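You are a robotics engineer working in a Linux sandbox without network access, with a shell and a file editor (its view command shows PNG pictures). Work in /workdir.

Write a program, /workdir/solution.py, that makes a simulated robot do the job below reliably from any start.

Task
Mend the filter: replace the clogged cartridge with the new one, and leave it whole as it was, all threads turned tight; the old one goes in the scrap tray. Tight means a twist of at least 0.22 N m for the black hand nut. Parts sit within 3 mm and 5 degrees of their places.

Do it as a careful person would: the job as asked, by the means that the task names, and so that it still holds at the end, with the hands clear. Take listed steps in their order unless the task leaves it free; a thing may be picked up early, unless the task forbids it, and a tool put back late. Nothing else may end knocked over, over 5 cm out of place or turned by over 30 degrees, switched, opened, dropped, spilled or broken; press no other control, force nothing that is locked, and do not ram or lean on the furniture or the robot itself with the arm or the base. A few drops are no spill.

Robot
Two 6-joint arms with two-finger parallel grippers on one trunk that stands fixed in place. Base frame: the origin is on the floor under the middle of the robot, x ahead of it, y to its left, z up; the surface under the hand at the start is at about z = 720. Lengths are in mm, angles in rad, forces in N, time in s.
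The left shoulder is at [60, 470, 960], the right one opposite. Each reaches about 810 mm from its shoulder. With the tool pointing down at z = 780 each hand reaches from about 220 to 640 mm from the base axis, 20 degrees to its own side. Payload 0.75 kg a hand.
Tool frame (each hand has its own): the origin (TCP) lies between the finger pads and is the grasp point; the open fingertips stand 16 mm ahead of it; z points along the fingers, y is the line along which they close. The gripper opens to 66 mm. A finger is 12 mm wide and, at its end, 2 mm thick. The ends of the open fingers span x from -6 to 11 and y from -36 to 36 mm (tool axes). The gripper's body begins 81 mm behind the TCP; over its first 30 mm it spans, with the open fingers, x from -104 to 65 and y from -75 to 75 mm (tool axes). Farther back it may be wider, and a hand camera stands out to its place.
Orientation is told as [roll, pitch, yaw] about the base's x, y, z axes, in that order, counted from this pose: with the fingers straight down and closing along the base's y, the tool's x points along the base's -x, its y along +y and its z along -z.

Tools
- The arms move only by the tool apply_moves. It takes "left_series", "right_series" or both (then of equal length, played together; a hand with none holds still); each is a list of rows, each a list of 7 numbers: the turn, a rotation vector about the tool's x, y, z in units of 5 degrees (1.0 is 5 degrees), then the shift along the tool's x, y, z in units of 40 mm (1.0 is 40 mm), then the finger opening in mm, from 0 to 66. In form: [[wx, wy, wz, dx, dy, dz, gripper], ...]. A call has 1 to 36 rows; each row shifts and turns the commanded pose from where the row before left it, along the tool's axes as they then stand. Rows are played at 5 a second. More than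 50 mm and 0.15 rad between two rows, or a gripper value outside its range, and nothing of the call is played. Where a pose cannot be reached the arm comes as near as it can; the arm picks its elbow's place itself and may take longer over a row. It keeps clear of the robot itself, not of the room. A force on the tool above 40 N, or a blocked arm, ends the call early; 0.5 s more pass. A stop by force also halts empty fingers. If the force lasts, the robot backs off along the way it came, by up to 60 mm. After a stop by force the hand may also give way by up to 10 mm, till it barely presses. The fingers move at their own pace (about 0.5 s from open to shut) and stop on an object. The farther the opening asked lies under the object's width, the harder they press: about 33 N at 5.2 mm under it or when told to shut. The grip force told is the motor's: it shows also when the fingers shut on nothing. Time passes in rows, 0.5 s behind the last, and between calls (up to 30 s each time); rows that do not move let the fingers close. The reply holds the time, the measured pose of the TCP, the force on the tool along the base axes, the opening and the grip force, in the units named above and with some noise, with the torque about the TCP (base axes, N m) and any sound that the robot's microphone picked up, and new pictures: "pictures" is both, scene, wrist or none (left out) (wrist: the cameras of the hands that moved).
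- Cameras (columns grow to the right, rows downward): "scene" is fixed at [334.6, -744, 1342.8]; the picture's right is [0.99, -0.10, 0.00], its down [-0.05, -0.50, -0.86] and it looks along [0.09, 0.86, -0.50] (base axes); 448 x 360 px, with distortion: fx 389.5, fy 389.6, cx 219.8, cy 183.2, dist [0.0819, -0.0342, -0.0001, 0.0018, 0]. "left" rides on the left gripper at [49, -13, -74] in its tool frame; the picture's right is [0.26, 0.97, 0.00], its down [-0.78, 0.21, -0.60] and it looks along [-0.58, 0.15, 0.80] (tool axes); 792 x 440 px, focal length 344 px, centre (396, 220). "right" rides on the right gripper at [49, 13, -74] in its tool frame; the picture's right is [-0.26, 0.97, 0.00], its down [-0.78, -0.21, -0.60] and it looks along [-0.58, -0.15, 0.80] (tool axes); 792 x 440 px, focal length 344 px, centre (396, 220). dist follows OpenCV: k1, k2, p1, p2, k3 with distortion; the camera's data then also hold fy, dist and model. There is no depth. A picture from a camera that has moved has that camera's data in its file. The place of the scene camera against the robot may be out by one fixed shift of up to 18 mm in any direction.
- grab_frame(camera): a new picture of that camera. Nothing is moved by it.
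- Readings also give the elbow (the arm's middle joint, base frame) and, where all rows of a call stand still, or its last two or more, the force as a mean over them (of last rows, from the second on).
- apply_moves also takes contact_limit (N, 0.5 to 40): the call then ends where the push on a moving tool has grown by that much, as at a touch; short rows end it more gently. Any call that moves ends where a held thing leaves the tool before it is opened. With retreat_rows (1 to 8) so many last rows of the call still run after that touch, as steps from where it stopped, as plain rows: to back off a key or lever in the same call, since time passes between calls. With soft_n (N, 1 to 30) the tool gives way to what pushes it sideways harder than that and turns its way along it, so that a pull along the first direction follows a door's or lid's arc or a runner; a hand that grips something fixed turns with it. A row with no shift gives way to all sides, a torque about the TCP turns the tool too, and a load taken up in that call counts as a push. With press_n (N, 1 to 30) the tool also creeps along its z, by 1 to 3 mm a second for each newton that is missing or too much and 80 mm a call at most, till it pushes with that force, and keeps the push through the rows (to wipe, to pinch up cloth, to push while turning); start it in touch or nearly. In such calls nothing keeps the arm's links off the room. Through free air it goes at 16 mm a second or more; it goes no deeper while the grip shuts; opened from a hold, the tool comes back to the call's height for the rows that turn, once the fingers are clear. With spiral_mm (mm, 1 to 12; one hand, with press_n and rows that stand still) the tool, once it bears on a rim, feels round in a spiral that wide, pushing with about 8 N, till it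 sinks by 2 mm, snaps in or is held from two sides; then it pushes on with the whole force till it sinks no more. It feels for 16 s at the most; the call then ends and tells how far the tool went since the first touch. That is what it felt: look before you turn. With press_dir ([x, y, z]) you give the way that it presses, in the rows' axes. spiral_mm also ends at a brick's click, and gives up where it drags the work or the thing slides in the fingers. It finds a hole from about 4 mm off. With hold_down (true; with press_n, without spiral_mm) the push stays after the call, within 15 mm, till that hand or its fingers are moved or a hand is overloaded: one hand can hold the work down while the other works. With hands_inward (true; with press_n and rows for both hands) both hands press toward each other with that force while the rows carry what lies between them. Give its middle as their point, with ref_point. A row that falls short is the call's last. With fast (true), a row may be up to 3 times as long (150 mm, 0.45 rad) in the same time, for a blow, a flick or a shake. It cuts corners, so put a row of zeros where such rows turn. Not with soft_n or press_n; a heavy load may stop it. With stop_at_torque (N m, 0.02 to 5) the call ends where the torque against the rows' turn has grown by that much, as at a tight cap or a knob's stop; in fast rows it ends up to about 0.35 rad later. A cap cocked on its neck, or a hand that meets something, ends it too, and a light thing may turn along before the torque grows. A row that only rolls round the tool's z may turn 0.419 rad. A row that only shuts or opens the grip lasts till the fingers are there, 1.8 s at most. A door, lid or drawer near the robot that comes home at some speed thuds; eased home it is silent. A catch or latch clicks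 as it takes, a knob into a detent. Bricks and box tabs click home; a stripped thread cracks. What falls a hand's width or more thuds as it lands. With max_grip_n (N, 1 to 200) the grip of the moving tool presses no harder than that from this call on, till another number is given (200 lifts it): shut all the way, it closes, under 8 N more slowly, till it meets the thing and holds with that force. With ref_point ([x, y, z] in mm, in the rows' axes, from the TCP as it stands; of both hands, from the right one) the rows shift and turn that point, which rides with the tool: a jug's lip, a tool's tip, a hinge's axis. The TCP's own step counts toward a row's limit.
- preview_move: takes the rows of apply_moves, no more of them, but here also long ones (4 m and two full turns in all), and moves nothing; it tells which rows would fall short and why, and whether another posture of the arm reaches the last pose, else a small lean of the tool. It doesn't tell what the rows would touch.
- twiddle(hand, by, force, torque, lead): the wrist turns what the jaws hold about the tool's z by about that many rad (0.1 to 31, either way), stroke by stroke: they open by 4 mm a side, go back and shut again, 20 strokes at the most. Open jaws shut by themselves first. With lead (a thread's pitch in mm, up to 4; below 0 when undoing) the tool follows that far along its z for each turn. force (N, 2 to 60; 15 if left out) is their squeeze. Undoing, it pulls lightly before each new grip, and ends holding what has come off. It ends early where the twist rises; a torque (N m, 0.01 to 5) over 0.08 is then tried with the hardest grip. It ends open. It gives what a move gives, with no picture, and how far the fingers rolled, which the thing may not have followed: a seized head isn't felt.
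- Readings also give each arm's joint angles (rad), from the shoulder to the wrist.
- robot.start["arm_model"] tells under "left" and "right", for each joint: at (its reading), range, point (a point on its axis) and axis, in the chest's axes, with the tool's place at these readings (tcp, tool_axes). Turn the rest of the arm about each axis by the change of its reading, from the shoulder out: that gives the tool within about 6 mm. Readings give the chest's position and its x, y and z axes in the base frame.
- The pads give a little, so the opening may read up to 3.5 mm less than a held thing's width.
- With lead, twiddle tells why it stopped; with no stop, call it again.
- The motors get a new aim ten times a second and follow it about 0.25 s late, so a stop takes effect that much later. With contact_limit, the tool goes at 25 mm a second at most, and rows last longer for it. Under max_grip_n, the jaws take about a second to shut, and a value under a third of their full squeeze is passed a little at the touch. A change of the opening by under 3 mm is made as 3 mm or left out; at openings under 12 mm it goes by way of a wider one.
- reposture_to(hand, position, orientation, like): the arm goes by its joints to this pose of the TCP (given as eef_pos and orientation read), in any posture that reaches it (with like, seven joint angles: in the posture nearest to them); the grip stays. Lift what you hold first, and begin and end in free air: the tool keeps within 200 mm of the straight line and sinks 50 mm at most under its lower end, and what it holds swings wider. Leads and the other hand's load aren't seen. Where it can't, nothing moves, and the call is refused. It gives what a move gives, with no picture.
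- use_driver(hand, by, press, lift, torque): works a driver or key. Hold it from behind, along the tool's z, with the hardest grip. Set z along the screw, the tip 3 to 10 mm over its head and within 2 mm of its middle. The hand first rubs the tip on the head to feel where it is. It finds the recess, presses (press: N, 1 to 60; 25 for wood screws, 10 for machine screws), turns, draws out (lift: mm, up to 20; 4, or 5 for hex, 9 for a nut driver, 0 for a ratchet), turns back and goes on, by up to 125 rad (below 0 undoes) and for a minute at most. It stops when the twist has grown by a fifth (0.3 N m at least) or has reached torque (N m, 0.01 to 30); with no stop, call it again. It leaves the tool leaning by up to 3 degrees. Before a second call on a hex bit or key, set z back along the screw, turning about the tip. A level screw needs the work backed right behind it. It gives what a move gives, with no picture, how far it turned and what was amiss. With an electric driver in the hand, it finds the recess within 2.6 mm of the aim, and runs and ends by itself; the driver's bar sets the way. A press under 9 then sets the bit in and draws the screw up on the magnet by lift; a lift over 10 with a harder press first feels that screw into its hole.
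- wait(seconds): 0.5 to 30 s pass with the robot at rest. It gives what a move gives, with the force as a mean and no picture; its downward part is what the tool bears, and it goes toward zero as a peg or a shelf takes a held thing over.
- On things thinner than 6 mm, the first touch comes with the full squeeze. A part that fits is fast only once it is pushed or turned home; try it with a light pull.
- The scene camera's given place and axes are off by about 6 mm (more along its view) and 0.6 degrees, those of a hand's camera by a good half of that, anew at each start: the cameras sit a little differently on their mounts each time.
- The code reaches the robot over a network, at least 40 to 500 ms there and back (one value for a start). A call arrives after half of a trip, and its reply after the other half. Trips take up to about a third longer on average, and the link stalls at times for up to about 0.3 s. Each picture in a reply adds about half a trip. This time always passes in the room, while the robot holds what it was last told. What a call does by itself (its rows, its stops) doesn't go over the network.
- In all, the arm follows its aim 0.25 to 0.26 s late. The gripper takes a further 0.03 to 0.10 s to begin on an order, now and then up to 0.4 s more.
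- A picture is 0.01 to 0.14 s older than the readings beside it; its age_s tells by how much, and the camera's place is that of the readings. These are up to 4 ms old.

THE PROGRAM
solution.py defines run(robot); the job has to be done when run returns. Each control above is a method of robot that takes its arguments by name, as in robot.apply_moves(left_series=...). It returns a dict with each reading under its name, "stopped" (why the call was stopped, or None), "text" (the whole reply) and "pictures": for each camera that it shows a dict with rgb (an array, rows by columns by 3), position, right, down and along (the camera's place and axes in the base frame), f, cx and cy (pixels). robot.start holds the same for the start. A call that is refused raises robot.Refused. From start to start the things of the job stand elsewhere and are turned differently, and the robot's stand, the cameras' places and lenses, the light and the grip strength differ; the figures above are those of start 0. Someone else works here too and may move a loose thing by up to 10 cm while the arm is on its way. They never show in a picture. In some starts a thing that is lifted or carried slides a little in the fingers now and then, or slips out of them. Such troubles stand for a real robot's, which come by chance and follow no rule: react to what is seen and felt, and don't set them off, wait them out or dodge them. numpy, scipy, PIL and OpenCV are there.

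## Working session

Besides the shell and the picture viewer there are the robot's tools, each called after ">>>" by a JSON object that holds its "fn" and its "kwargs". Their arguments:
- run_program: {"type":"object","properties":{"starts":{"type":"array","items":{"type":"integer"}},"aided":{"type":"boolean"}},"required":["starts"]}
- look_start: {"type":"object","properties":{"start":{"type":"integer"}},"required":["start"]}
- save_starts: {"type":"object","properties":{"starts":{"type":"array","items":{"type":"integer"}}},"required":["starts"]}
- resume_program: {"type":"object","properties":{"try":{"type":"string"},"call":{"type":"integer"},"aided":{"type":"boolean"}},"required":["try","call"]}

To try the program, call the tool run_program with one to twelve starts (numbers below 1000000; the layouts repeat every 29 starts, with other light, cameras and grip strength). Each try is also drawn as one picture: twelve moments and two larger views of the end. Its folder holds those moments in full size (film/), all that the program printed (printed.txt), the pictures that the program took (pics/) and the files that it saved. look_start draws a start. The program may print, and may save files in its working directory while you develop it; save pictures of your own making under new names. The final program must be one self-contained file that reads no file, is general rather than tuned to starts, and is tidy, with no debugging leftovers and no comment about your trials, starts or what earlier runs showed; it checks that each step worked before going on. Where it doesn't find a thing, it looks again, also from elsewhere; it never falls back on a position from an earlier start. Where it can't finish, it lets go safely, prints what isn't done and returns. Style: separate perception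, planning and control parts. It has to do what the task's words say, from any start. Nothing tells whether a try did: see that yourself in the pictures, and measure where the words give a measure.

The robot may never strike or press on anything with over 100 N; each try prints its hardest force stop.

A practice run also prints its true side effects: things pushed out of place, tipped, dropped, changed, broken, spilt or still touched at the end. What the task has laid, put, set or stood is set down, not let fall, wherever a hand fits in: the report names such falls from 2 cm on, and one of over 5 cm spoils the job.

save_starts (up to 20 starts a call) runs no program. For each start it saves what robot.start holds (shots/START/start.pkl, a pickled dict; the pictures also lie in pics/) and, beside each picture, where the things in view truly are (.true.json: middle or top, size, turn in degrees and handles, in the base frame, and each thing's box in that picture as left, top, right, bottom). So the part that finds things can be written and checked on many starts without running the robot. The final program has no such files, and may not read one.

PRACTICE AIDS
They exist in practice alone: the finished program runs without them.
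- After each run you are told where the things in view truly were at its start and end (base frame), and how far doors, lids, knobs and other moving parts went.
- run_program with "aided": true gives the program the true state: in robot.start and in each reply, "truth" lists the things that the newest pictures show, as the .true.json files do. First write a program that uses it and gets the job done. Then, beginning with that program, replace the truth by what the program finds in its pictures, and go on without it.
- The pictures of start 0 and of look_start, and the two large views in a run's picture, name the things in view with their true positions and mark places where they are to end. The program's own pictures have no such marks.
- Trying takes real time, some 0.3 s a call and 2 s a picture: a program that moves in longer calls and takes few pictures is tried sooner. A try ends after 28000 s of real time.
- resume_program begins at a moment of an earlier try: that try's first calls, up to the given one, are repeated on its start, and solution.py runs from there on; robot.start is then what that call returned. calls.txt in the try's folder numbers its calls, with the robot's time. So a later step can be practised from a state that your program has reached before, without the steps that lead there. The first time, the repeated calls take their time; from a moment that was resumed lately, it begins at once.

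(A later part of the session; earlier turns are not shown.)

```bash
cd /workdir && cat src/72_handling.py src/74_threading.py
```

```text
# ======================================================================================
# The job, part 2: taking things and standing them somewhere
# ======================================================================================

EASING_LIFT = 4.0  # N taken off the filter's weight while it is slid
NUDGED = spread((1.0, 1.0, 0), (0, 0, 0.02))
SIDE_STEPS = np.array([(0, 0), (0, 0), (2, 0), (-2, 0), (0, 2), (0, -2), (3, 3), (-3, 3), (-3, -3), (3, -3)])

# The stretches of its way down the rod, in heights above its seat, on which a part can catch.
NARROWS = {"new cartridge": ((130, 106), (26, -12)), "housing": ((134, 92), (24, -12)), "nut": ((10, -12),)}


class Handling(Looking):
    def watch(self, arm, point):
        """Has the other hand look at what this one does, leaving it room to swing round."""
        return self.look_at(self.other(arm), point, 330, 0.42, margin=75)

    def holder(self, thing):
        return self.arms[thing.parent.name] if isinstance(thing.parent, Hand) else None

    # ---- taking ----

    def approach(self, arm, thing, tool):
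        """Brings the open fingers round a thing, checking on the way. False if the thing has moved meanwhile."""
        planned, entry = thing.position(), entry_depth(thing)

        def aim(back):
            return backed(pose(thing.position() - planned) @ tool, back)

        self.rest(self.other(arm))
        arm.command_known = False
        for back in (entry + 65, entry):
            self.travel(arm, within_reach(arm.hand, aim(back)))
            if thing not in self.look(arm):
                raise Lost(self.scene.root(thing), "is not seen")
            if np.linalg.norm(thing.position() - planned) > 12:
                return False
        arm.settle(aim(entry - 2), 1.3, 4)
        arm.move(aim(entry - 24), 10)
        if not arm.settle(aim(entry - 24), 2, 4, tries=3):
            raise Trouble(f"the fingers do not go round the {thing.name}")
        arm.move(aim(0), 10)
        if not arm.settle(aim(0), 1.3, 2.5, tries=3) and np.linalg.norm(arm.error(aim(0))) > 4:
            raise Trouble(f"the fingers do not get down to their grip on the {thing.name}")
        return True

    def reach(self, thing, choose):
        """Brings a hand round a thing, in the grasp that choose() gives for where it stands. Returns the arm."""
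        for _ in range(4):
            choice = choose()
            if choice is None:
                raise Trouble(f"the {thing.name} cannot be reached")
            if self.approach(self.arms[choice[0].name], thing, choice[1]):
                return self.arms[choice[0].name]
        raise Lost(self.scene.root(thing), "does not stay in its place")

    def grip(self, arm, thing):
        if abs(arm.fingers(0) - WIDTH[thing.name]) > 3.5:
            raise Lost(self.scene.root(thing), f"is not where the fingers sought the {thing.name}")

    def lift(self, arm, thing):
        """Draws a gripped thing straight out of its place; or, if the filter would come along, leaves it there."""
        place, start, standing, foot = place_of(thing), arm.hand.pose(), thing.local, self.base.position()
        held = inverse(start) @ thing.pose()
        held[1, 3] -= apply(held, UP * GRIP_HEIGHT[thing.name])[1]  # the pads have centred it
        thing.reset(arm.hand, held, spread(1.0, (0.015, 0.015, 0.03)))
        for height in (10, 22) if place.on_rod else ():
            arm.move(raised(start, height), 4, free=False)
            self.base.loosen(NUDGED)
            seen = self.base in self.look(self.other(arm))
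            sag = (8 if seen else 5) + (0 if thing is self.nut else 6)
            if arm.error(start)[2] < height - sag or np.linalg.norm(self.base.position() - foot) > 4:
                arm.move(start, 4, free=False)
                thing.reset(self.base, standing, spread(0.5, (0.002, 0.002, 0.05)))
                return False
        arm.move(raised(start, place.headroom()), 15)
        self.look(arm)
        return True

    def take(self, thing, onward=None):
        """Takes a thing; if that can be, in a grasp with which it can be stood at the place. Returns the arm."""
        def choose():
            return self.planner.grasp(thing, place_of(thing), onward) or self.planner.grasp(thing, place_of(thing))

        arm = self.reach(thing, choose)
        if thing.parent is self.base:
            self.watch(arm, thing.position() + UP * 60)
        self.grip(arm, thing)
        if not self.lift(arm, thing):
            raise Trouble(f"the {thing.name} does not come off")
        return arm

    def fetch(self, thing, place):
        """Gets a thing into a hand that can stand it at the place, by way of the table if need be."""
        for _ in range(3):
            arm = self.holder(thing) or self.take(thing, place)
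            if self.planner.placing(arm.hand, thing, place)[1] is not None:
                return arm
            self.park(arm, thing, place)
        raise Trouble(f"the place for the {thing.name} cannot be reached")

    # ---- standing ----

    def standing(self, thing, place, height=0.0, aside=(0, 0)):
        """The tool pose, turned least from the present one, at which the held thing is upright over the place."""
        return pose(place.position() + np.r_[aside, height], righted(thing.pose())) @ inverse(thing.local)

    def carry(self, arm, thing, place):
        """Carries a held thing to above a place, and makes sure that the place is still there."""
        for _ in range(4):
            planned, tool = place.position(), self.planner.placing(arm.hand, thing, place)[1]
            if tool is None:
                raise Trouble(f"the place for the {thing.name} cannot be reached")
            self.rest(self.other(arm))
            above = within_reach(arm.hand, raised(tool, CARRY_LEVEL - planned[2]))
            self.go(arm, self.planner.way_over(arm.hand, thing, above))
            seen = self.look(arm)
            if place.on_rod or place.support and place.support not in seen:
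                seen += self.watch(arm, planned + UP * (100 if place.on_rod else 30))
            if place.support and place.support not in seen:
                raise Lost(place.support, "is not seen")
            if np.linalg.norm(place.position() - planned) < 10:
                return
        raise Lost(place.support, "does not stay in its place")

    def line_up(self, arm, thing, place, height, aside):
        """Holds a thing upright at a height over its place on the rod, as both cameras see it."""
        arm.move(self.standing(thing, place, height, aside), 12)
        for _ in range(4):
            thing.loosen(spread(0.4, 0.004))
            if self.base not in self.look(arm) + self.look(self.other(arm)):
                raise Lost(self.base, "is not seen")
            tool, foot = self.standing(thing, place, height, aside), thing.local[:3, 3]
            far = np.hypot(*arm.error(tool, foot)[:2]) > 2.5 or lean(thing.pose()) > 0.03
            if arm.settle(tool, 0.9, 2.5, foot) and not far:
                return

    def height_over(self, arm, thing, place):
        """How far a held thing is above its place on the rod, as the other hand sees it."""
        thing.loosen(spread((0.5, 0.5, 2.0), 0.004))
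        self.base.loosen(NUDGED)
        self.look(arm)
        self.look(self.other(arm))
        return thing.position()[2] - place.position()[2]

    def mount(self, arm, thing, place):
        """Lets a held thing down the rod until it bears on its place; where it catches, tries a little to each side."""
        for top, bottom in NARROWS[thing.name]:
            for aside in SIDE_STEPS:
                self.line_up(arm, thing, place, top, aside)
                stopped = arm.lower(self.standing(thing, place, bottom, aside), 9 if bottom > 0 else 4.5)
                if not stopped and bottom > 0 or stopped and abs(self.height_over(arm, thing, place)) < 2:
                    break
            else:
                raise Trouble(f"the {thing.name} does not go home")

    def set_down(self, arm, thing, place):
        """Lets a held thing down until the table or the tray bears it."""
        arm.move(self.standing(thing, place, 45))
        self.look(arm)
        arm.move(self.standing(thing, place, 7), 10)
        if not arm.lower(self.standing(thing, place, -20)) or thing.position()[2] - place.position()[2] > 14:
            raise Trouble(f"the {thing.name} does not come to stand")

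    def leave(self, arm, thing, place):
        """From now on a held thing is reckoned as standing at the place."""
        frame = pose(np.r_[thing.position()[:2], place.position()[2]], righted(thing.pose()))
        local = inverse(place.support.pose()) @ frame if place.support else frame
        thing.reset(place.support, local, spread((1, 1, 0.5) if place.on_rod else (2, 2, 0), (0, 0, 0.05)))

    def let_go(self, arm, thing):
        """Opens the fingers, draws them off a thing and checks that it has stayed."""
        arm.relax()
        arm.fingers(66)
        arm.move(within_reach(arm.hand, backed(arm.hand.pose(), entry_depth(thing) + 6)), 15)
        if thing not in self.look(arm):
            raise Lost(self.scene.root(thing), "is not seen")

    def put(self, arm, thing, place):
        self.carry(arm, thing, place)
        (self.mount if place.on_rod else self.set_down)(arm, thing, place)
        self.leave(arm, thing, place)
        self.let_go(arm, thing)

    def park(self, arm, thing, onward=None):
        """Stands a held thing on a free spot of the table, from which it can be brought to the onward place."""
        def usable(spot):
            return self.planner.placing(arm.hand, thing, spot)[0] < 1.2 and self.planner.grasp(thing, spot, onward)

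        hands = {arm.hand, self.nearest(onward.position())[0].hand if onward else arm.hand}
        self.put(arm, thing, self.planner.parking(thing, hands, usable))

    def shift_filter(self, shifts):
        """Slides the whole filter by one of the shifts that shifts() offers, held low so that it does not tip."""
        plans = []

        def choose():
            plans.append(self.planner.shifting(shifts()))
            return plans[-1]

        arm = self.reach(self.base, choose)
        self.grip(arm, self.base)
        start = arm.hand.pose()
        try:
            arm.move(pose(plans[-1][2]) @ start, 4, free=False, push=-EASING_LIFT)
        finally:
            self.base.local = pose(arm.error(start) * [1, 1, 0]) @ self.base.local
            self.base.loosen(spread((5, 5, 0), (0, 0, 0.05)))
        self.let_go(arm, self.base)


# ======================================================================================
# The job, part 3: undoing the nut and doing it up
# ======================================================================================

LEAD = THREAD_PITCH / (2 * np.pi)
SWING = 2.6  # the hand rolls so far to either side
TIGHT = 0.42  # N m at the wrist: 0.22 are asked for, and the wrist's friction and noise take up to 0.1
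TIGHT_ENOUGH = 0.33  # where the twist gets no higher, because the pads or the base slip
LOOSE = 0.2  # a nut that runs freely stays under this
SEAT_STIFFNESS = 1.3  # N m for each rad, once the nut bears on the housing


class Threading(Handling):
    """The upright hand turns the nut with its last joint; positive angles do it up."""

    def nut_height(self):
        return self.nut.local[2, 3] - SEATS["nut"]

    def bring_near(self):
        """Moves the filter closer if it stands too far off for an upright hand to turn the nut."""
        for _ in range(4):
            if min(range_to(hand, self.base.position()) for hand in self.scene.hands.values()) < TURNING_RANGE:
                return
            self.home = self.base.position() if self.home is None else self.home
            self.shift_filter(self.planner.shifts_into_range)
        raise Trouble("the filter cannot be brought within reach")

    def put_back(self):
        """Moves the filter back to where it stood, if it has been brought closer."""
        for _ in range(3):
            if self.home is not None and np.linalg.norm(self.home - self.base.position()) > 15:
                self.shift_filter(lambda: [self.home - self.base.position()])

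    def stroke_pose(self, hand, roll=0.0):
        centre = self.nut.position() + UP * GRIP_HEIGHT["nut"]
        return tool_pose(centre, heading_to(hand, centre), roll=roll)

    def stroke_angle(self, arm):
        across = self.stroke_pose(arm.hand)[:3, :3].T @ arm.hand.pose()[:3, 0]
        return np.arctan2(across[1], across[0])

    def reach_nut(self):
        def choose():
            hand = self.nearest(self.nut.position())[0].hand
            return (hand, self.stroke_pose(hand)) if reachable(hand, self.stroke_pose(hand)) else None

        arm = self.reach(self.nut, choose)
        self.watch(arm, self.base.position() + UP * 110)
        return arm

    def turn_nut(self, arm, angle, pace=0.41, **options):
        """Rolls the gripping hand, and takes it that the nut has followed. Returns whether it was stopped."""
        start = arm.joints()[5]
        stopped = arm.roll(angle, pace, **options)
        turned, height = arm.joints()[5] - start, self.nut_height()
        drop = np.clip(turned * LEAD, min(0.0, height - THREAD_LENGTH), max(0.0, height))
        self.nut.local = pose(UP * -drop) @ self.nut.local @ pose(turn=UP * -turned)
        self.nut.loosen(spread((0.1, 0.1, 0.05 + 0.04 * abs(turned)), (0, 0, 0.03)))
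        self.base.loosen(NUDGED * min(1.0, abs(turned)))
        return bool(stopped)

    def regrip(self, arm, roll):
        """Takes a new grip on the nut, with the hand rolled to an angle."""
        arm.fingers(52)
        if not arm.command_known:
            arm.synchronise()
        arm.roll(roll - self.stroke_angle(arm))
        if self.nut not in self.look(arm):
            raise Lost(self.base, "is not seen")
        arm.settle(self.stroke_pose(arm.hand, self.stroke_angle(arm)), 1.0, 2.0)
        self.grip(arm, self.nut)

    def break_loose(self, arm):
        """Starts the nut, bearing down so that the base does not spin instead; if it does, it is turned back."""
        for push in (12, 22):
            self.regrip(arm, SWING)
            arm.bear_down(push)
            self.turn_nut(arm, -0.45, 0.08)
            loose = abs(arm.twist()) < LOOSE
            if not loose:
                self.turn_nut(arm, 0.45, 0.08)
            arm.relax()
            if loose:
                return
        raise Trouble("the nut does not come loose")

    def undo(self, arm):
        """Turns the nut off its thread and lifts it."""
        self.break_loose(arm)
        left = (THREAD_LENGTH - self.nut_height()) / LEAD + 2.5
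        for _ in range(16):
            # An odd stroke comes first, so that the nut leaves the thread in the middle of a whole one.
            stroke = left % (2 * SWING) if left > 2 * SWING and left % (2 * SWING) > 0.5 else 2 * SWING
            self.regrip(arm, stroke - SWING)
            self.turn_nut(arm, -stroke)
            left -= stroke
            if left < 0.6 and self.lift(arm, self.nut):
                return
        raise Trouble("the nut does not come off")

    def start_thread(self):
        """Sets the nut on the rod, with the hand rolled back for a stroke. Returns the arm."""
        place = Place(self.base, UP * (SEATS["nut"] + THREAD_LENGTH))
        arm = self.fetch(self.nut, place)
        self.carry(arm, self.nut, place)
        arm.roll(-SWING - arm.joints()[5])
        self.mount(arm, self.nut, place)
        self.leave(arm, self.nut, place)
        return arm

    def run_down(self, arm):
        """Turns the gripped nut, stroke by stroke, until it meets resistance. False if it never does."""
        for _ in range(12):
            arm.bear_down(7)
            pace = 0.41 if self.nut_height() > 2 else 0.2
            met = self.turn_nut(arm, 2 * SWING, pace, stop_at_torque=0.12) or arm.twist() > LOOSE
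            arm.relax()
            self.regrip(arm, -SWING)
            if met:
                return True
        return False

    def tighten(self, arm):
        """Winds the gripped nut on in short steps until it is tight. False if it turns on freely."""
        arm.bear_down(12)
        start, step, twists, tight = arm.joints()[5], 0.1, [0.0], False
        while not tight and arm.joints()[5] - start < 1.0:
            self.turn_nut(arm, step, 0.08)
            twists.append(arm.twist())
            tight = twists[-1] >= TIGHT or min(twists[-3:]) >= TIGHT_ENOUGH
            step = np.clip((TIGHT + 0.06 - twists[-1]) / SEAT_STIFFNESS, 0.06, 0.2)
        arm.relax()
        return tight

    def do_up(self, arm):
        """Runs the gripped nut down and tightens it. False if it does not go down or stays loose."""
        for _ in range(3):
            if not self.run_down(arm):
                return False
            if self.tighten(arm):
                return self.nut_height() < 2.5
            self.regrip(arm, -SWING)
        return False
```

```bash
cd /workdir && cat dev/exp.py && cat src/50_control.py src/60_planning.py
```

```text
VERBOSE[:]=[]
def resumed(J):
    global EASING_LIFT
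    home=J.base.position(); mv=Arm.move
    def move(s,tool,step=25.,**k):
        if 'push' not in k: return mv(s,tool,step,**k)
        st=s.hand.pose()
        for sh in (.5,1):
            mv(s,blend(st,tool,sh),step,strained=True,**k); J.rig.robot.grab_frame(camera='right')
    Arm.move=move
    J.look_at(J.arms['right'],J.base.position()+UP*80,330,.42,margin=75); rest=J.rest
    J.rest=lambda a:None
    for EASING_LIFT in (0.001,4):
        J.shift_filter(lambda:[s*1.3 for s in J.planner.shifts_into_range()])
        J.shift_filter(lambda:[home-J.base.position()])


# ======================================================================================
# Control: soft joints with friction, driven to true poses
# ======================================================================================

def line(start, end, step=25.0, turn=0.12):
    """Poses along a straight way, without its start."""
    change = difference(start, end)
    count = int(max(np.linalg.norm(change[:3]) / step, np.linalg.norm(change[3:]) / turn)) + 1
    return [blend(start, end, (k + 1) / count) for k in range(count)]


def row_poses(start, end):
    """A step, cut into as many rows as the robot needs for it."""
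    only_rolls = np.abs(difference(start, end)[:5]).max() < 1e-6
    return line(start, end, 42, 0.415 if only_rolls else 0.148)


class Arm:
    """Sends one arm its rows. The command leads the wanted angles by the joints' sag and friction."""

    SCATTER = np.array([1.0, 2.5, 3.0, 1.2, 3.0, 2.0]) / 1000  # of where a joint comes to rest
    EASING = np.array([0.5, 3.0, 2.5, 0.5, 2.0, 0.0]) / 1000  # so much less friction shows in a short move
    SAG = np.array([0, 38, 0, 0, 60, 0]) / 1e6  # rad for each mm of lever, under the arm's own weight
    GIVE = np.array([0, 3.1, 2.5, 0, 13, 0]) / 1e6  # the same, for each newton at the tool

    def __init__(self, rig, side):
        self.rig, self.side, self.hand = rig, side, rig.scene.hands[side]
        self.friction = np.array([2.5, 14.0, 6.0, 2.8, 3.8, 2.2]) / 1000
        self.bias = np.zeros(6)
        self.doubt = np.tile(np.diag([1.0, 0.4]), (6, 1, 1))  # of each joint's bias and friction, in scatters
        self.opening = 66.0
        self.command, self.command_known = None, False

    def value(self, name):
        return self.rig.reply[f"{self.side}_{name}"]

    def joints(self):
        return self.hand.linkage.reading

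    def tool_reading(self):
        turn = Rotation.from_euler("xyz", self.value("orientation")).as_matrix() @ FINGERS_DOWN
        return pose(self.value("eef_pos"), turn)

    def commanded(self, joints, lead=0.0, push=0.0):
        """The pose to command for the joints to rest at these angles, bearing down with a push."""
        tool, screws = forward(joints)
        levers = -(screws[2] + np.cross(screws[3:].T, apply(tool, UP * -110))[:, 2])
        sag = levers * (self.SAG - push * self.GIVE) + [0, 0, 0.009, 0, 0, 0] + self.bias
        return pose(SHOULDER[self.side]) @ forward(joints - sag + lead)[0]

    def synchronise(self):
        """Rows count from the commanded pose, which is not told: set it to a known one, without moving."""
        command = self.commanded(self.joints())
        orientation = Rotation.from_matrix(command[:3, :3] @ FINGERS_DOWN).as_euler("xyz")
        try:
            self.rig.call("reposture_to", hand=self.side, position=command[:3, 3].tolist(),
                          orientation=orientation.tolist(), like=list(self.value("joint angles")))
            self.command_known = True
        except self.rig.robot.Refused:
            self.command_known = False
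        if self.command_known or self.command is None:
            self.command = command

    def play(self, commands, **options):
        """Plays commanded poses as rows. Returns why the robot stopped early, or None."""
        steps = [step for start, end in zip([self.command] + commands, commands) for step in row_poses(start, end)]
        for first in range(0, len(steps), 36):
            chunk = steps[first:first + 36]
            changes = [difference(start, end) for start, end in zip([self.command] + chunk, chunk)]
            rows = [np.r_[change[3:] / np.radians(5), change[:3] / 40, self.opening].round(6).tolist()
                    for change in changes]
            stopped = self.rig.call("apply_moves", **{self.side + "_series": rows}, **options)["stopped"]
            self.command = self.commanded(self.joints()) if stopped else chunk[-1]
            self.command_known &= not stopped
            self.rig.check_loads()
            if stopped and "torque" not in stopped:
                raise Trouble(f"the {self.side} arm was stopped: {stopped}")
            if stopped:
                return stopped
        return None

    def drive(self, waypoints, free=True, push=0.0, strained=False, **options):
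        """Takes the joints through sets of angles, one in each row; then takes their strain off, unless it is to stay.

        A move through free air teaches the arm's model.
        """
        start = joints = self.joints()
        strain, commands = np.zeros(6), []
        for wanted in [start] * (2 if push else 0) + waypoints:
            strain = np.clip(strain + (wanted - joints) / 0.0012, -1, 1)
            joints, way = wanted, np.trunc(strain)
            way[1] = way[1] or np.sign(push)
            friction = np.maximum(self.friction - self.EASING * np.exp(-np.abs(joints - start) / 0.015), 0)
            commands.append(self.commanded(joints, way * friction, push))
        stopped = self.play(commands + commands[-1:] * 2 + ([] if strained else [self.commanded(joints)]), **options)
        if free and not stopped:
            self.learn(self.joints() - joints, way)
        return stopped

    def learn(self, missed, way):
        """Recursive least squares for the bias and the friction of each joint that has just moved."""
        self.command_known &= bool((np.abs(missed) < 6 * self.SCATTER).all())
        missed = np.clip(missed, -3 * self.SCATTER, 3 * self.SCATTER)
        for joint in np.flatnonzero(way):
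            row, doubt = np.array([1.0, -way[joint]]), self.doubt[joint] + np.diag([0.025, 0.001])
            gain = doubt @ row / (1 + row @ doubt @ row)
            self.doubt[joint] = doubt - np.outer(gain, row @ doubt)
            self.bias[joint] += gain[0] * missed[joint]
            self.friction[joint] = max(self.friction[joint] + gain[1] * missed[joint], 0.001)

    def follow(self, path, **options):
        """Moves the true tool through the poses."""
        if not reachable(self.hand, *path, slack=0.08):
            raise Trouble(f"a pose is out of the {self.side} arm's reach")
        return self.drive([self.hand.reading_for(tool) for tool in path], **options)

    def move(self, tool, step=25.0, **options):
        return self.follow(line(self.hand.pose(), tool, step), **options)

    def roll(self, angle, pace=0.41, **options):
        """Turns the last joint alone, by about so much in each row. A stop on torque needs such plain rows."""
        angles = np.linspace(0, angle, int(abs(angle) / pace) + 2)[1:]
        return self.play([self.command @ pose(turn=UP * part) for part in angles], **options)

    def error(self, tool, point=(0, 0, 0)):
        """How far a point of the tool is from where it would be at the given pose."""
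        return apply(self.hand.pose(), point) - apply(tool, point)

    def settle(self, tool, sideways=1.2, upright=2.5, point=(0, 0, 0), tries=5):
        """Nudges a point of the tool to within tolerance, with as few joints as will do. Returns whether it is."""
        scale = np.array([sideways, sideways, upright, 0.015, 0.015, 0.04])
        for attempt in range(tries + 1):
            now = self.hand.pose()
            miss = np.r_[-self.error(tool, point), rotvec(tool[:3, :3] @ now[:3, :3].T)] / scale
            settled = np.hypot(*miss[:2]) < 1 and np.abs(miss).max() < 1
            if settled or attempt == tries:
                return settled
            motions = adjoint(pose(-apply(now, point))) @ self.hand.linkage.motions() / scale[:, None]
            for joints in ([0], [0, 4], [0, 1, 4], [0, 1, 2, 3, 4, 5]):
                step = np.eye(6)[:, joints] @ np.linalg.lstsq(motions[:, joints], miss, rcond=None)[0]
                if (np.abs(motions @ step - miss) < [0.4, 0.4, 0.8, 0.8, 0.8, 0.8]).all():
                    break
            self.drive([self.joints() + step])

    def press(self, force):
        """Bears straight down for a moment. Returns how far the tool has sunk."""
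        before = self.hand.position()[2]
        self.drive([self.joints()], free=False, push=force)
        return before - self.hand.position()[2]

    def bear_down(self, force):
        """Bears straight down until the arm is relaxed or moved."""
        self.drive([self.joints()], free=False, push=force, strained=True)

    def lower(self, tool, step=4.5):
        """Goes down to a pose in short steps. Returns whether something has stopped the tool above it."""
        for _ in range(40):
            height = self.error(tool)[2]
            if height < 3:
                return False
            self.follow([raised(tool, height - step)], free=False)
            if height - self.error(tool)[2] < 0.5 * step and self.press(8) < 3:
                break
        return True

    def relax(self):
        self.play([self.commanded(self.joints())])

    def twist(self):
        """The torque against the tool's rolling about its own axis, as the motors tell it."""
        return -self.tool_reading()[:3, 2] @ self.value("wrist_torque")

    def fingers(self, opening):
        self.opening = float(opening)
        self.play([self.command] * 2)
        return self.hand.gap


class Rig:
    """The robot: passes calls on and feeds their readings and pictures to the scene."""

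    def __init__(self, robot):
        self.robot, self.scene, self.reply = robot, Scene(), robot.start
        self.arms = {side: Arm(self, side) for side in HANDS}
        self.take(robot.start)

    def take(self, reply):
        self.reply = reply
        for arm in self.arms.values():
            arm.hand.read(arm.tool_reading())
            arm.hand.gap = float(arm.value("finger_gap"))

    def call(self, name, **arguments):
        self.take(getattr(self.robot, name)(**arguments))
        return self.reply

    def check_loads(self):
        for arm in self.arms.values():
            load = self.scene.load(arm.hand)
            if load and arm.hand.gap < WIDTH[load.name] - 12:
                self.scene.forget(load)
                raise Lost(load, "has slipped out of the fingers")

    def view(self, arm):
        return self.scene.view(arm.side, self.robot.grab_frame(camera=arm.side)["pictures"][arm.side])


# ======================================================================================
# Planning: reach, clearance, viewpoints, grasps, free places and ways
# ======================================================================================

JOINT_RANGE = np.array([[-2.9, -1.0, ELBOW_STRAIGHT + 0.28, -2.9, 0.3, -2.93], [2.9, 1.1, 2.7, 2.9, 2.09, 2.93]])
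REST = {"left": tool_pose((270, 320, 1060), -0.62, 0.2), "right": tool_pose((270, -320, 1060), 0.62, 0.2)}
CARRY_LEVEL = TABLE + ROD_TOP + 14  # the underside of a carried thing clears everything that stands about
GRIP_HEIGHT = {"nut": 22.0, "housing": 92.0, "base": 102.0, "old cartridge": 76.0, "new cartridge": 76.0}
GRIP_TILTS = (0.15, 0.3, 0.45, 0.6, 0.75, 0.9, 1.05)
TURNING_RANGE = 566.0  # from a shoulder, within which an upright hand can turn the nut and lift it


def reachable(hand, *tools, slack=0.0):
    return all((JOINT_RANGE[0] - slack < joints).all() and (joints < JOINT_RANGE[1] + slack).all()
               for joints in map(hand.reading_for, tools))


def awkwardness(hand, tool):
    """Grows as the wrist is twisted or the elbow stretched; infinite out of reach."""
    if not reachable(hand, tool):
        return np.inf
    joints = hand.reading_for(tool)
    return 0.4 * abs(joints[3]) + 0.1 * abs(joints[5]) + 1.5 * max(0.0, 0.75 + ELBOW_STRAIGHT - joints[2])


def heading_to(hand, point):
    return bearing(SHOULDER[hand.name], point)


def range_to(hand, point):
    return np.hypot(*(point[:2] - SHOULDER[hand.name][:2]))


def backed(tool, distance):
    return tool @ pose(UP * -distance)


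def looking_at(hand, point, distance, tilt, swing=0.0):
    """A tool pose that shows a point in the open part of the picture, between the fingertips."""
    sight = CAMERA_MOUNT[hand.name][:3, :3] @ [0, -0.15, 1]
    tool = tool_pose((0, 0, 0), heading_to(hand, point) + swing, tilt)
    return pose(point - apply(tool, CAMERA_MOUNT[hand.name][:3, 3] + sight * distance)) @ tool


def entry_depth(thing):
    """How far the tool is drawn back from its grasp for the fingertips to be clear of the thing."""
    return thing.height - GRIP_HEIGHT[thing.name] + 28


def within_reach(hand, tool):
    """The pose, drawn towards the shoulder as far as is needed."""
    inward = pose(rot(UP * heading_to(hand, tool[:3, 3])) @ [-12, 0, 0])
    for _ in range(20):
        if reachable(hand, tool):
            break
        tool = inward @ tool
    return tool


def sweep(hand, *corners):
    """Poses along straight ways from corner to corner, on which the last joint keeps off its end stop."""
    path = []
    for start, end in zip(corners, corners[1:]):
        roll = hand.reading_for(end)[5] - hand.reading_for(start)[5]
        unrolled = end @ pose(turn=UP * -roll)
        count = max(len(line(start, unrolled)), int(abs(roll) / 0.12) + 1)
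        path += [blend(start, unrolled, share) @ pose(turn=UP * roll * share)
                 for share in np.arange(1, count + 1) / count]
    return path


def separation(body, frames, other):
    """The least distance from a thing or a hand of a body, given as (pose, part) pairs, at any of its poses."""
    frame, parts = other.pose(), other.parts
    skin = np.vstack([apply(place, part.skin) for place, part in body])
    skin = np.vstack([apply(inverse(frame) @ one, skin) for one in frames])
    other_skin = np.vstack([part.skin for part in parts])
    other_skin = np.vstack([apply(inverse(one) @ frame, other_skin) for one in frames])
    return min([part.distances(skin).max(1).min() for part in parts]
               + [part.distances(apply(inverse(place), other_skin)).max(1).min() for place, part in body])


class Place:
    """Where a thing's underside is to stand: an offset from the thing that bears it, or a point on the table."""

    def __init__(self, support, offset):
        self.support, self.offset = support, np.array(offset, float)
        self.on_rod = support is not None and support.name == "base"

    def position(self):
        return apply(self.support.pose(), self.offset) if self.support else self.offset

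    def headroom(self):
        """How far a thing has to go straight up to be free of the place."""
        return CARRY_LEVEL - self.position()[2] if self.on_rod else 45.0


def place_of(thing):
    return Place(thing.parent, thing.local[:3, 3])


class Planner:
    def __init__(self, scene):
        self.scene = scene

    # ---- clearance and ways ----

    def clearance(self, hand, tools, ignore=(), gap=None):
        """The least distance of the hand and its load, at any of the poses, from all other things."""
        held = [thing for thing in self.scene.things.values() if thing.parent is hand]
        own = [(pose(), part) for part in hand_parts(gap or hand.gap)]
        own += [(thing.local, part) for thing in held if thing not in ignore for part in thing.parts]
        lowest = min(apply(tool @ frame, part.skin)[:, 2].min() for tool in tools for frame, part in own)
        least = 4 * (lowest - TABLE)  # the table's height is known far better than the things' places
        for other in self.scene.solids():
            if other is not hand and other not in held and other not in ignore:
                least = min(least, separation(own, tools, other) - (25 if isinstance(other, Hand) else 0))
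        return least

    def route(self, hand, goal, margin=25.0):
        """Poses from here to the goal: straight if that is clear, else over the top. None if there is no way."""
        start = hand.pose()
        margin = min(margin, self.clearance(hand, [start, goal]) - 1)
        if margin < 1 or not reachable(hand, goal):
            return None
        top = max(start[2, 3], goal[2, 3])
        for height in [None, *np.arange(top, 1140, 35)]:
            corners = [start, goal]
            if height:
                corners[1:1] = [within_reach(hand, raised(end, height - end[2, 3])) for end in corners]
            path = sweep(hand, *corners)
            if reachable(hand, *path, slack=0.05) and self.clearance(hand, path) >= margin:
                return path
        return None

    def way_over(self, hand, load, goal):
        """A route to the goal on which a load is first raised to the carrying level, and above it if that can be."""
        start = hand.pose()
        high = within_reach(hand, raised(start, max(0.0, CARRY_LEVEL - load.position()[2])))
        for extra in (25, 12, 0):
            up, over = sweep(hand, start, raised(high, extra)), sweep(hand, raised(high, extra), raised(goal, extra), goal)
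            if reachable(hand, *up, *over, slack=0.05) and self.clearance(hand, over) > 9:
                return up + over
        return self.route(hand, goal)

    def way_to_view(self, hand, point, distance, tilt, swing=0.0, margin=30.0):
        """A route to the viewpoint nearest to the wished one that can be had."""
        for farther in (0, 30, 60, 100, 150, 220):
            for more in (0, 0.12, -0.12, 0.25, -0.25, 0.4):
                tool = looking_at(hand, point, distance + farther, tilt + more, swing)
                if reachable(hand, tool) and tool[2, 3] > 915 and self.clearance(hand, [tool]) > margin:
                    path = self.route(hand, tool)
                    if path:
                        return path
        return None

    # ---- grasps and places ----

    def stance(self, hand, thing, frame, grasp, headroom):
        """The easiest clear way for a hand to hold a round thing that has the given pose: (cost, tool).

        The grasp is the tool's pose in the thing's frame; it may be turned freely about the thing's axis.
        """
        options = []
        for angle in np.arange(36) * np.pi / 18:
            tool = frame @ pose(turn=UP * angle) @ grasp
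            if abs(tool[2, 1]) < 0.25 and reachable(hand, tool):
                tools = [tool, backed(tool, entry_depth(thing)), raised(tool, headroom / 2), raised(tool, headroom)]
                options.append((max(awkwardness(hand, one) for one in tools) + abs(tool[2, 1]), tools))
        ignore = [thing, *self.scene.hands.values()] + [other for other in self.scene.things.values()
                                                        if other.name in SEATS and other.parent
                                                        and np.hypot(*(other.position() - frame[:3, 3])[:2]) < 10]
        for cost, tools in sorted(options, key=lambda option: option[0]):
            if cost < np.inf and self.clearance(hand, tools, ignore, 66.0) > 10:
                return cost, tools[0]
        return np.inf, None

    def placing(self, hand, thing, place, grasp=None):
        """The easiest way to stand a thing at a place: (cost, tool)."""
        frame = pose(place.position(), UP * heading_to(hand, place.position()))
        return self.stance(hand, thing, frame, inverse(thing.local) if grasp is None else grasp, place.headroom())

    @staticmethod
    def tilts(thing, onward):
        """The tilts at which a thing may be gripped. The nut goes onto the rod in an upright hand, to be turned."""
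        if thing.name != "nut":
            return GRIP_TILTS
        return (0.0,) if onward else (0.0, *GRIP_TILTS)

    def grasp(self, thing, place, onward=None):
        """The easiest (hand, tool) to take a thing from a place with, such that it can be stood at another; or None."""
        best, choice = np.inf, None
        for hand in self.scene.hands.values():
            for tilt in self.tilts(thing, onward):
                grasp = tool_pose(UP * GRIP_HEIGHT[thing.name], 0, tilt)
                cost, tool = self.placing(hand, thing, place, grasp) if tilt < best else (np.inf, None)
                if onward and cost < np.inf:
                    cost += self.placing(hand, thing, onward, grasp)[0]
                if cost + tilt < best:
                    best, choice = cost + tilt, (hand, tool)
        return choice

    def free_places(self, thing):
        """The cells of the table, each with a cost for standing a thing there: it should be bare all round."""
        cells = self.scene.cells.reshape(-1, 3)
        room = 10 * cv2.distanceTransform(np.pad(self.scene.bare, 1).astype(np.uint8), cv2.DIST_L2, 5)[1:-1, 1:-1]
        cost = np.where(room > thing.radius + 22, 0.01 * np.maximum(0, 100 - room), np.inf).ravel()
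        for other in self.scene.things.values():
            if other.known and other is not thing:
                local = apply(inverse(other.pose()), cells)
                apart = np.min([part.distances(local)[:, :16].max(1) for part in other.parts], axis=0)
                cost += np.where(apart > thing.radius + 30, 0.008 * np.maximum(0, 140 - apart), np.inf)
        return cells, cost

    def parking(self, thing, hands, usable):
        """The best free place, near the thing and within easy reach of the hands, that passes a test."""
        cells, cost = self.free_places(thing)
        cost += 0.002 * np.linalg.norm(cells - thing.position(), axis=1) + 0.003 * np.maximum(0, cells[:, 0] - 480)
        for hand in hands:
            ranges = np.linalg.norm(cells[:, :2] - SHOULDER[hand.name][:2], axis=1)
            cost += 0.006 * np.maximum(0, np.abs(ranges - 420) - 70)
        for _ in range(30):
            best = cost.argmin()
            if cost[best] < np.inf and usable(Place(None, cells[best])):
                return Place(None, cells[best])
            cost[np.linalg.norm(cells - cells[best], axis=1) < 30] = np.inf
        raise Trouble(f"there is no free place for the {thing.name}")

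    # ---- shifting the whole filter ----

    def shifts_into_range(self):
        """Ways to shift the filter after which an upright hand reaches its nut, the shortest first."""
        foot, shifts = self.scene.things["base"].position(), []
        for hand, aside in product(self.scene.hands.values(), (0.0, 0.3, -0.3, 0.6, -0.6)):
            distance = (range_to(hand, foot) - TURNING_RANGE + 18) / np.cos(aside)
            shifts.append(rot(UP * (heading_to(hand, foot) + aside)) @ [-distance, 0, 0])
        return sorted(shifts, key=np.linalg.norm)

    def shifting(self, shifts):
        """The (hand, tool, shift) to slide the filter with, by the first shift that has room; or None."""
        base = self.scene.things["base"]
        centre = base.position() + UP * GRIP_HEIGHT["base"]
        whole, body = self.scene.group(base), [(pose(), part) for part in base.parts]
        others = [thing for thing in self.scene.things.values() if thing.known and thing not in whole]
        for shift in shifts:
            frames = [pose(shift * share) @ base.pose() for share in (0.5, 1.0)]
            if min(separation(body, frames, other) for other in others) < 10:
                continue
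            hand = min(self.scene.hands.values(), key=lambda one: range_to(one, centre + shift / 2))
            for tilt in (0.45, 0.3, 0.6, 0.15):  # a tilted hand keeps the elbow bent
                tool = tool_pose(centre, heading_to(hand, centre), tilt)
                tools = [tool, backed(tool, entry_depth(base)), pose(shift) @ tool]
                if (max(awkwardness(hand, one) for one in tools) < 0.4
                        and self.clearance(hand, tools[:2], [*whole[1:], *self.scene.hands.values()], 66.0) > 5):
                    return hand, tool, shift
        return None
```

```bash
cd /workdir && cat src/70_job.py src/80_main.py src/10_geometry.py
```

```text
# ======================================================================================
# The job, part 1: moving about and looking
# ======================================================================================

SURVEY_POINTS = [(430, -40), (560, -200), (560, 170), (380, -240), (380, 170), (520, -400), (650, -30)]


class Looking:
    def __init__(self, robot):
        self.rig = Rig(robot)
        self.scene, self.arms = self.rig.scene, self.rig.arms
        self.planner = Planner(self.scene)
        self.base, self.housing, self.nut, self.old, self.new, self.tray = self.scene.things.values()
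        self.home = None  # where the filter stood, if it has had to be brought closer

    def other(self, arm):
        return self.arms["left" if arm.side == "right" else "right"]

    def nearest(self, point):
        return sorted(self.arms.values(), key=lambda arm: range_to(arm.hand, point))

    def go(self, arm, path):
        if path is None:
            raise Trouble(f"the {arm.side} hand has no free way")
        if not arm.command_known:
            arm.synchronise()
        arm.follow(path)

    def travel(self, arm, goal):
        if np.linalg.norm(difference(arm.hand.pose(), goal) * spread(1, 100)) > 3:
            self.go(arm, self.planner.route(arm.hand, goal))

    def rest(self, arm):
        if np.linalg.norm(arm.error(REST[arm.side])) > 30:
            self.travel(arm, REST[arm.side])

    def look(self, arm, seek=()):
        """Takes a picture. Returns the things that showed where they are now believed to be."""
        view = self.rig.view(arm)
        seen = self.scene.observe(view)
        for thing in seek:
            if not thing.known and self.scene.search(view, thing):
                seen += self.scene.group(thing)
        return seen

    def look_at(self, arm, point, distance, tilt, swing=0.0, seek=(), margin=30.0):
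        path = self.planner.way_to_view(arm.hand, np.array(point, float), distance, tilt, swing, margin)
        if path is None:
            return []
        self.go(arm, path)
        return self.look(arm, seek)

    def find(self, things, first=()):
        """Looks over the table, with either hand and from several sides, until all the things are known."""
        for swing in (0.0, 0.5, -0.5):
            for x, y in [*first, *SURVEY_POINTS]:
                if all(thing.known for thing in things):
                    return
                point = np.array([x, y, TABLE + 40])
                arm = min(self.nearest(point), key=lambda one: self.scene.load(one.hand) is not None)
                self.rest(self.other(arm))
                self.look_at(arm, point, 450, 0.05, swing, things)
        missing = [thing.name for thing in things if not thing.known]
        if missing:
            raise Trouble("the " + " and the ".join(missing) + " cannot be found")

    def calibrate(self):
        """Learns how each camera sits on its hand, from the clearest of several pictures of the fingers."""
        for arm in self.arms.values():
            arm.synchronise()
            arm.move(REST[arm.side])
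        for arm in self.arms.values():
            fits = []
            for roll in (0.7, -0.7, 0.0, 1.4, -1.4):
                arm.move(REST[arm.side] @ pose(turn=UP * roll))
                fits.append(self.scene.fit_fingers(self.rig.view(arm)))
                support, belief = max(fits, key=lambda fit: fit[0])
                if len(fits) >= 3 and support > 0.93:
                    break
            if support < 0.75:
                raise Trouble(f"the {arm.side} camera does not show its fingers")
            self.scene.belief.restore(belief)
            arm.move(REST[arm.side])

    def survey(self):
        """Finds the things, then shows each arm the filter from several sides to learn that arm's errors."""
        wanted = (self.base, self.tray, self.new)
        for arm in self.arms.values():
            self.look(arm, wanted)
        self.find(wanted)
        for arm in self.nearest(self.base.position())[::-1]:
            self.rest(self.other(arm))
            for distance, tilt, swing in ((380, 0.35, 0), (300, 0.0, 0.6), (300, 0.0, -0.6), (290, -0.15, 0)):
                self.look_at(arm, self.base.position() + UP * 80, distance, tilt, swing)


# ======================================================================================
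# The job, part 4: the steps in their order, and what to do when one fails
# ======================================================================================

class Job(Threading):
    def seat(self, thing):
        return Place(self.base, UP * SEATS[thing.name])

    def bring(self, thing, place):
        if thing.parent is not place.support:
            self.put(self.fetch(thing, place), thing, place)

    def remove_nut(self):
        if self.nut.parent is self.base:
            self.bring_near()
            self.undo(self.reach_nut())
        if self.holder(self.nut):
            self.park(self.holder(self.nut), self.nut, self.seat(self.nut))

    def remove_housing(self):
        if self.housing.parent:
            self.park(self.holder(self.housing) or self.take(self.housing), self.housing, self.seat(self.housing))

    def scrap_old(self):
        self.bring(self.old, Place(self.tray, UP * TRAY_FLOOR))

    def fit_new(self):
        self.bring(self.new, self.seat(self.new))

    def fit_housing(self):
        self.bring(self.housing, self.seat(self.housing))

    def fit_nut(self):
        if self.nut.parent is self.base:
            self.bring_near()
            arm = self.reach_nut()
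            self.regrip(arm, -SWING)
        else:
            arm = self.start_thread()
        if not self.do_up(arm):
            self.undo(arm)
            raise Trouble("the nut does not go down on its thread")
        self.let_go(arm, self.nut)

    def clear_hands(self):
        for arm in self.arms.values():
            self.rest(arm)

    def withdraw(self, arm):
        """Gets a hand out from among the things, with what it holds."""
        arm.synchronise()
        load, tool = self.scene.load(arm.hand), arm.hand.pose()
        if load:
            arm.move(within_reach(arm.hand, raised(tool, max(0.0, CARRY_LEVEL - load.position()[2]))), 15)
        else:
            arm.fingers(66)
            if tool[2, 3] < CARRY_LEVEL + 40:
                arm.move(within_reach(arm.hand, backed(tool, 70)), 15)

    def recover(self, trouble):
        """Gets the hands clear and finds again what is lost."""
        for arm in self.arms.values():
            self.withdraw(arm)
        if isinstance(trouble, Lost) and not self.holder(trouble.thing):
            self.scene.forget(trouble.thing)
        lost = [thing for thing in self.scene.things.values() if not thing.known and thing.parent is None]
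        self.find(lost, [thing.position()[:2] for thing in lost if thing.position().any()])

    def attempt(self, step):
        """Does a step; each one can be begun again from wherever it has failed."""
        trouble = None
        for _ in range(5):
            try:
                if trouble:
                    self.recover(trouble)
                return step()
            except (Trouble, self.rig.robot.Refused) as error:
                print(f"Trouble: {error}")
                trouble = error
        raise trouble

    def give_up(self):
        """Stands what is held on the table, lets go and gets the hands clear."""
        for arm in self.arms.values():
            try:
                self.withdraw(arm)
                if self.scene.load(arm.hand):
                    self.park(arm, self.scene.load(arm.hand))
                self.rest(arm)
            except (Trouble, self.rig.robot.Refused) as error:
                print(f"The {arm.side} hand could not get clear: {error}")

    def mend(self):
        steps = [("set the cameras up", self.calibrate), ("find the parts", self.survey),
                 ("take the nut off", self.remove_nut),
                 ("take the housing off", self.remove_housing), ("put the old cartridge in the tray", self.scrap_old),
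                 ("put the new cartridge in", self.fit_new), ("put the housing on", self.fit_housing),
                 ("do the nut up tight", self.fit_nut), ("put the filter back in its place", self.put_back),
                 ("get the hands clear", self.clear_hands)]
        for index, (_, step) in enumerate(steps):
            try:
                self.attempt(step)
            except (Trouble, self.rig.robot.Refused):
                self.give_up()
                print("Not done: " + "; ".join(name for name, _ in steps[index:]) + ".")
                return
        print("The filter is mended.")


def run(robot):
    Job(robot).mend()
"""Mend the water filter: nut off, housing off, swap the cartridge, housing on, nut tight.

Parts of this file: geometry, estimation, perception, control, planning, the job.
Lengths are in mm and angles in rad; a pose is a 4 x 4 matrix in the robot's base frame.
"""
from itertools import product

import cv2
import numpy as np
from scipy.linalg import block_diag
from scipy.spatial.transform import Rotation


class Trouble(Exception):
    """A step cannot be finished."""


class Lost(Trouble):
    """A thing is not, or no longer, where it was believed to be."""

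    def __init__(self, thing, how):
        super().__init__(f"the {thing.name} {how}")
        self.thing = thing


# ======================================================================================
# Geometry
# ======================================================================================

TABLE = 720.0
UP = np.array([0.0, 0.0, 1.0])
FINGERS_DOWN = np.diag([-1.0, 1.0, -1.0])
HANDS = ("left", "right")

SHOULDER = {"left": np.array([60.0, 470.0, 960.0]), "right": np.array([60.0, -470.0, 960.0])}
LINKS = np.array([[0, 0, 0], [0, 0, 0], [59.55, 0, 300], [0, 0, 300], [0, 0, 0], [0, 0, 0]])
JOINT_AXES = np.eye(3)[[2, 1, 1, 2, 1, 2]]
HAND_LENGTH = 199.7
UPPER_ARM, FOREARM = np.linalg.norm(LINKS[2:4], axis=1)
ELBOW_STRAIGHT = np.arctan2(LINKS[2, 0], LINKS[2, 2])


def rot(vector):
    return cv2.Rodrigues(np.asarray(vector, float))[0]


def rotvec(matrix):
    return Rotation.from_matrix(matrix).as_rotvec()


def pose(position=(0, 0, 0), turn=(0, 0, 0)):
    """A pose from a position and a rotation vector or matrix."""
    result = np.eye(4)
    result[:3, :3] = turn if np.ndim(turn) == 2 else rot(turn)
    result[:3, 3] = position
    return result


def inverse(frame):
    return pose(-frame[:3, :3].T @ frame[:3, 3], frame[:3, :3].T)


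def apply(frame, points):
    return np.asarray(points, float) @ frame[:3, :3].T + frame[:3, 3]


def difference(start, end):
    """Shift and turn from one pose to another, in the axes of the first."""
    step = inverse(start) @ end
    return np.r_[step[:3, 3], rotvec(step[:3, :3])]


def adjoint(frame):
    """Turns a small motion in the frame's own axes into one in the base frame."""
    turn, result = frame[:3, :3], np.zeros((6, 6))
    result[:3, :3] = result[3:, 3:] = turn
    result[:3, 3:] = np.cross(frame[:3, 3], turn.T).T
    return result


def raised(frame, height):
    return pose(UP * height) @ frame


def lean(frame):
    """The angle between the frame's z axis and the upright line."""
    return np.arccos(min(abs(frame[2, 2]), 1.0))


def righted(frame):
    """The nearest turn whose z axis points up."""
    axis = np.cross(frame[:3, 2], UP)
    size = np.linalg.norm(axis)
    return rot(axis / max(size, 1e-9) * np.arctan2(size, frame[2, 2])) @ frame[:3, :3]


def blend(start, end, share):
    step = difference(start, end) * share
    return start @ pose(step[:3], step[3:])


def forward(joints):
    """The tool's pose from the shoulder, and the small motion that each joint gives."""
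    frame, screws = np.eye(4), []
    for link, axis, angle in zip(LINKS, JOINT_AXES, joints):
        frame = frame @ pose(link, axis * angle)
        direction = frame[:3, :3] @ axis
        screws.append(np.r_[np.cross(frame[:3, 3], direction), direction])
    return frame @ pose(UP * HAND_LENGTH), np.array(screws).T


def backward(tool):
    """Joint angles, elbow up, for a tool pose from the shoulder; stretched out if too far."""
    x, y, z = tool[:3, 3] - HAND_LENGTH * tool[:3, 2]
    cosine = (x * x + y * y + z * z - UPPER_ARM ** 2 - FOREARM ** 2) / (2 * UPPER_ARM * FOREARM)
    bend, waist = np.arccos(np.clip(cosine, -1, 1)), np.arctan2(y, x)
    upper = np.arctan2(np.hypot(x, y), z) - np.arctan2(FOREARM * np.sin(bend), UPPER_ARM + FOREARM * np.cos(bend))
    wrist = (rot(UP * waist) @ rot([0, upper + bend, 0])).T @ tool[:3, :3]
    return np.array([waist, upper - ELBOW_STRAIGHT, bend + ELBOW_STRAIGHT, np.arctan2(wrist[1, 2], wrist[0, 2]),
                     np.arccos(np.clip(wrist[2, 2], -1, 1)), np.arctan2(wrist[2, 1], -wrist[2, 0])])


def bearing(origin, point):
    return np.arctan2(point[1] - origin[1], point[0] - origin[0])


def tool_pose(position, heading, tilt=0.0, roll=0.0):
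    """Fingers down, then tilted towards the heading and rolled about themselves."""
    return pose(position, rot(UP * heading) @ rot([0, -tilt, 0]) @ FINGERS_DOWN @ rot(UP * roll))
```

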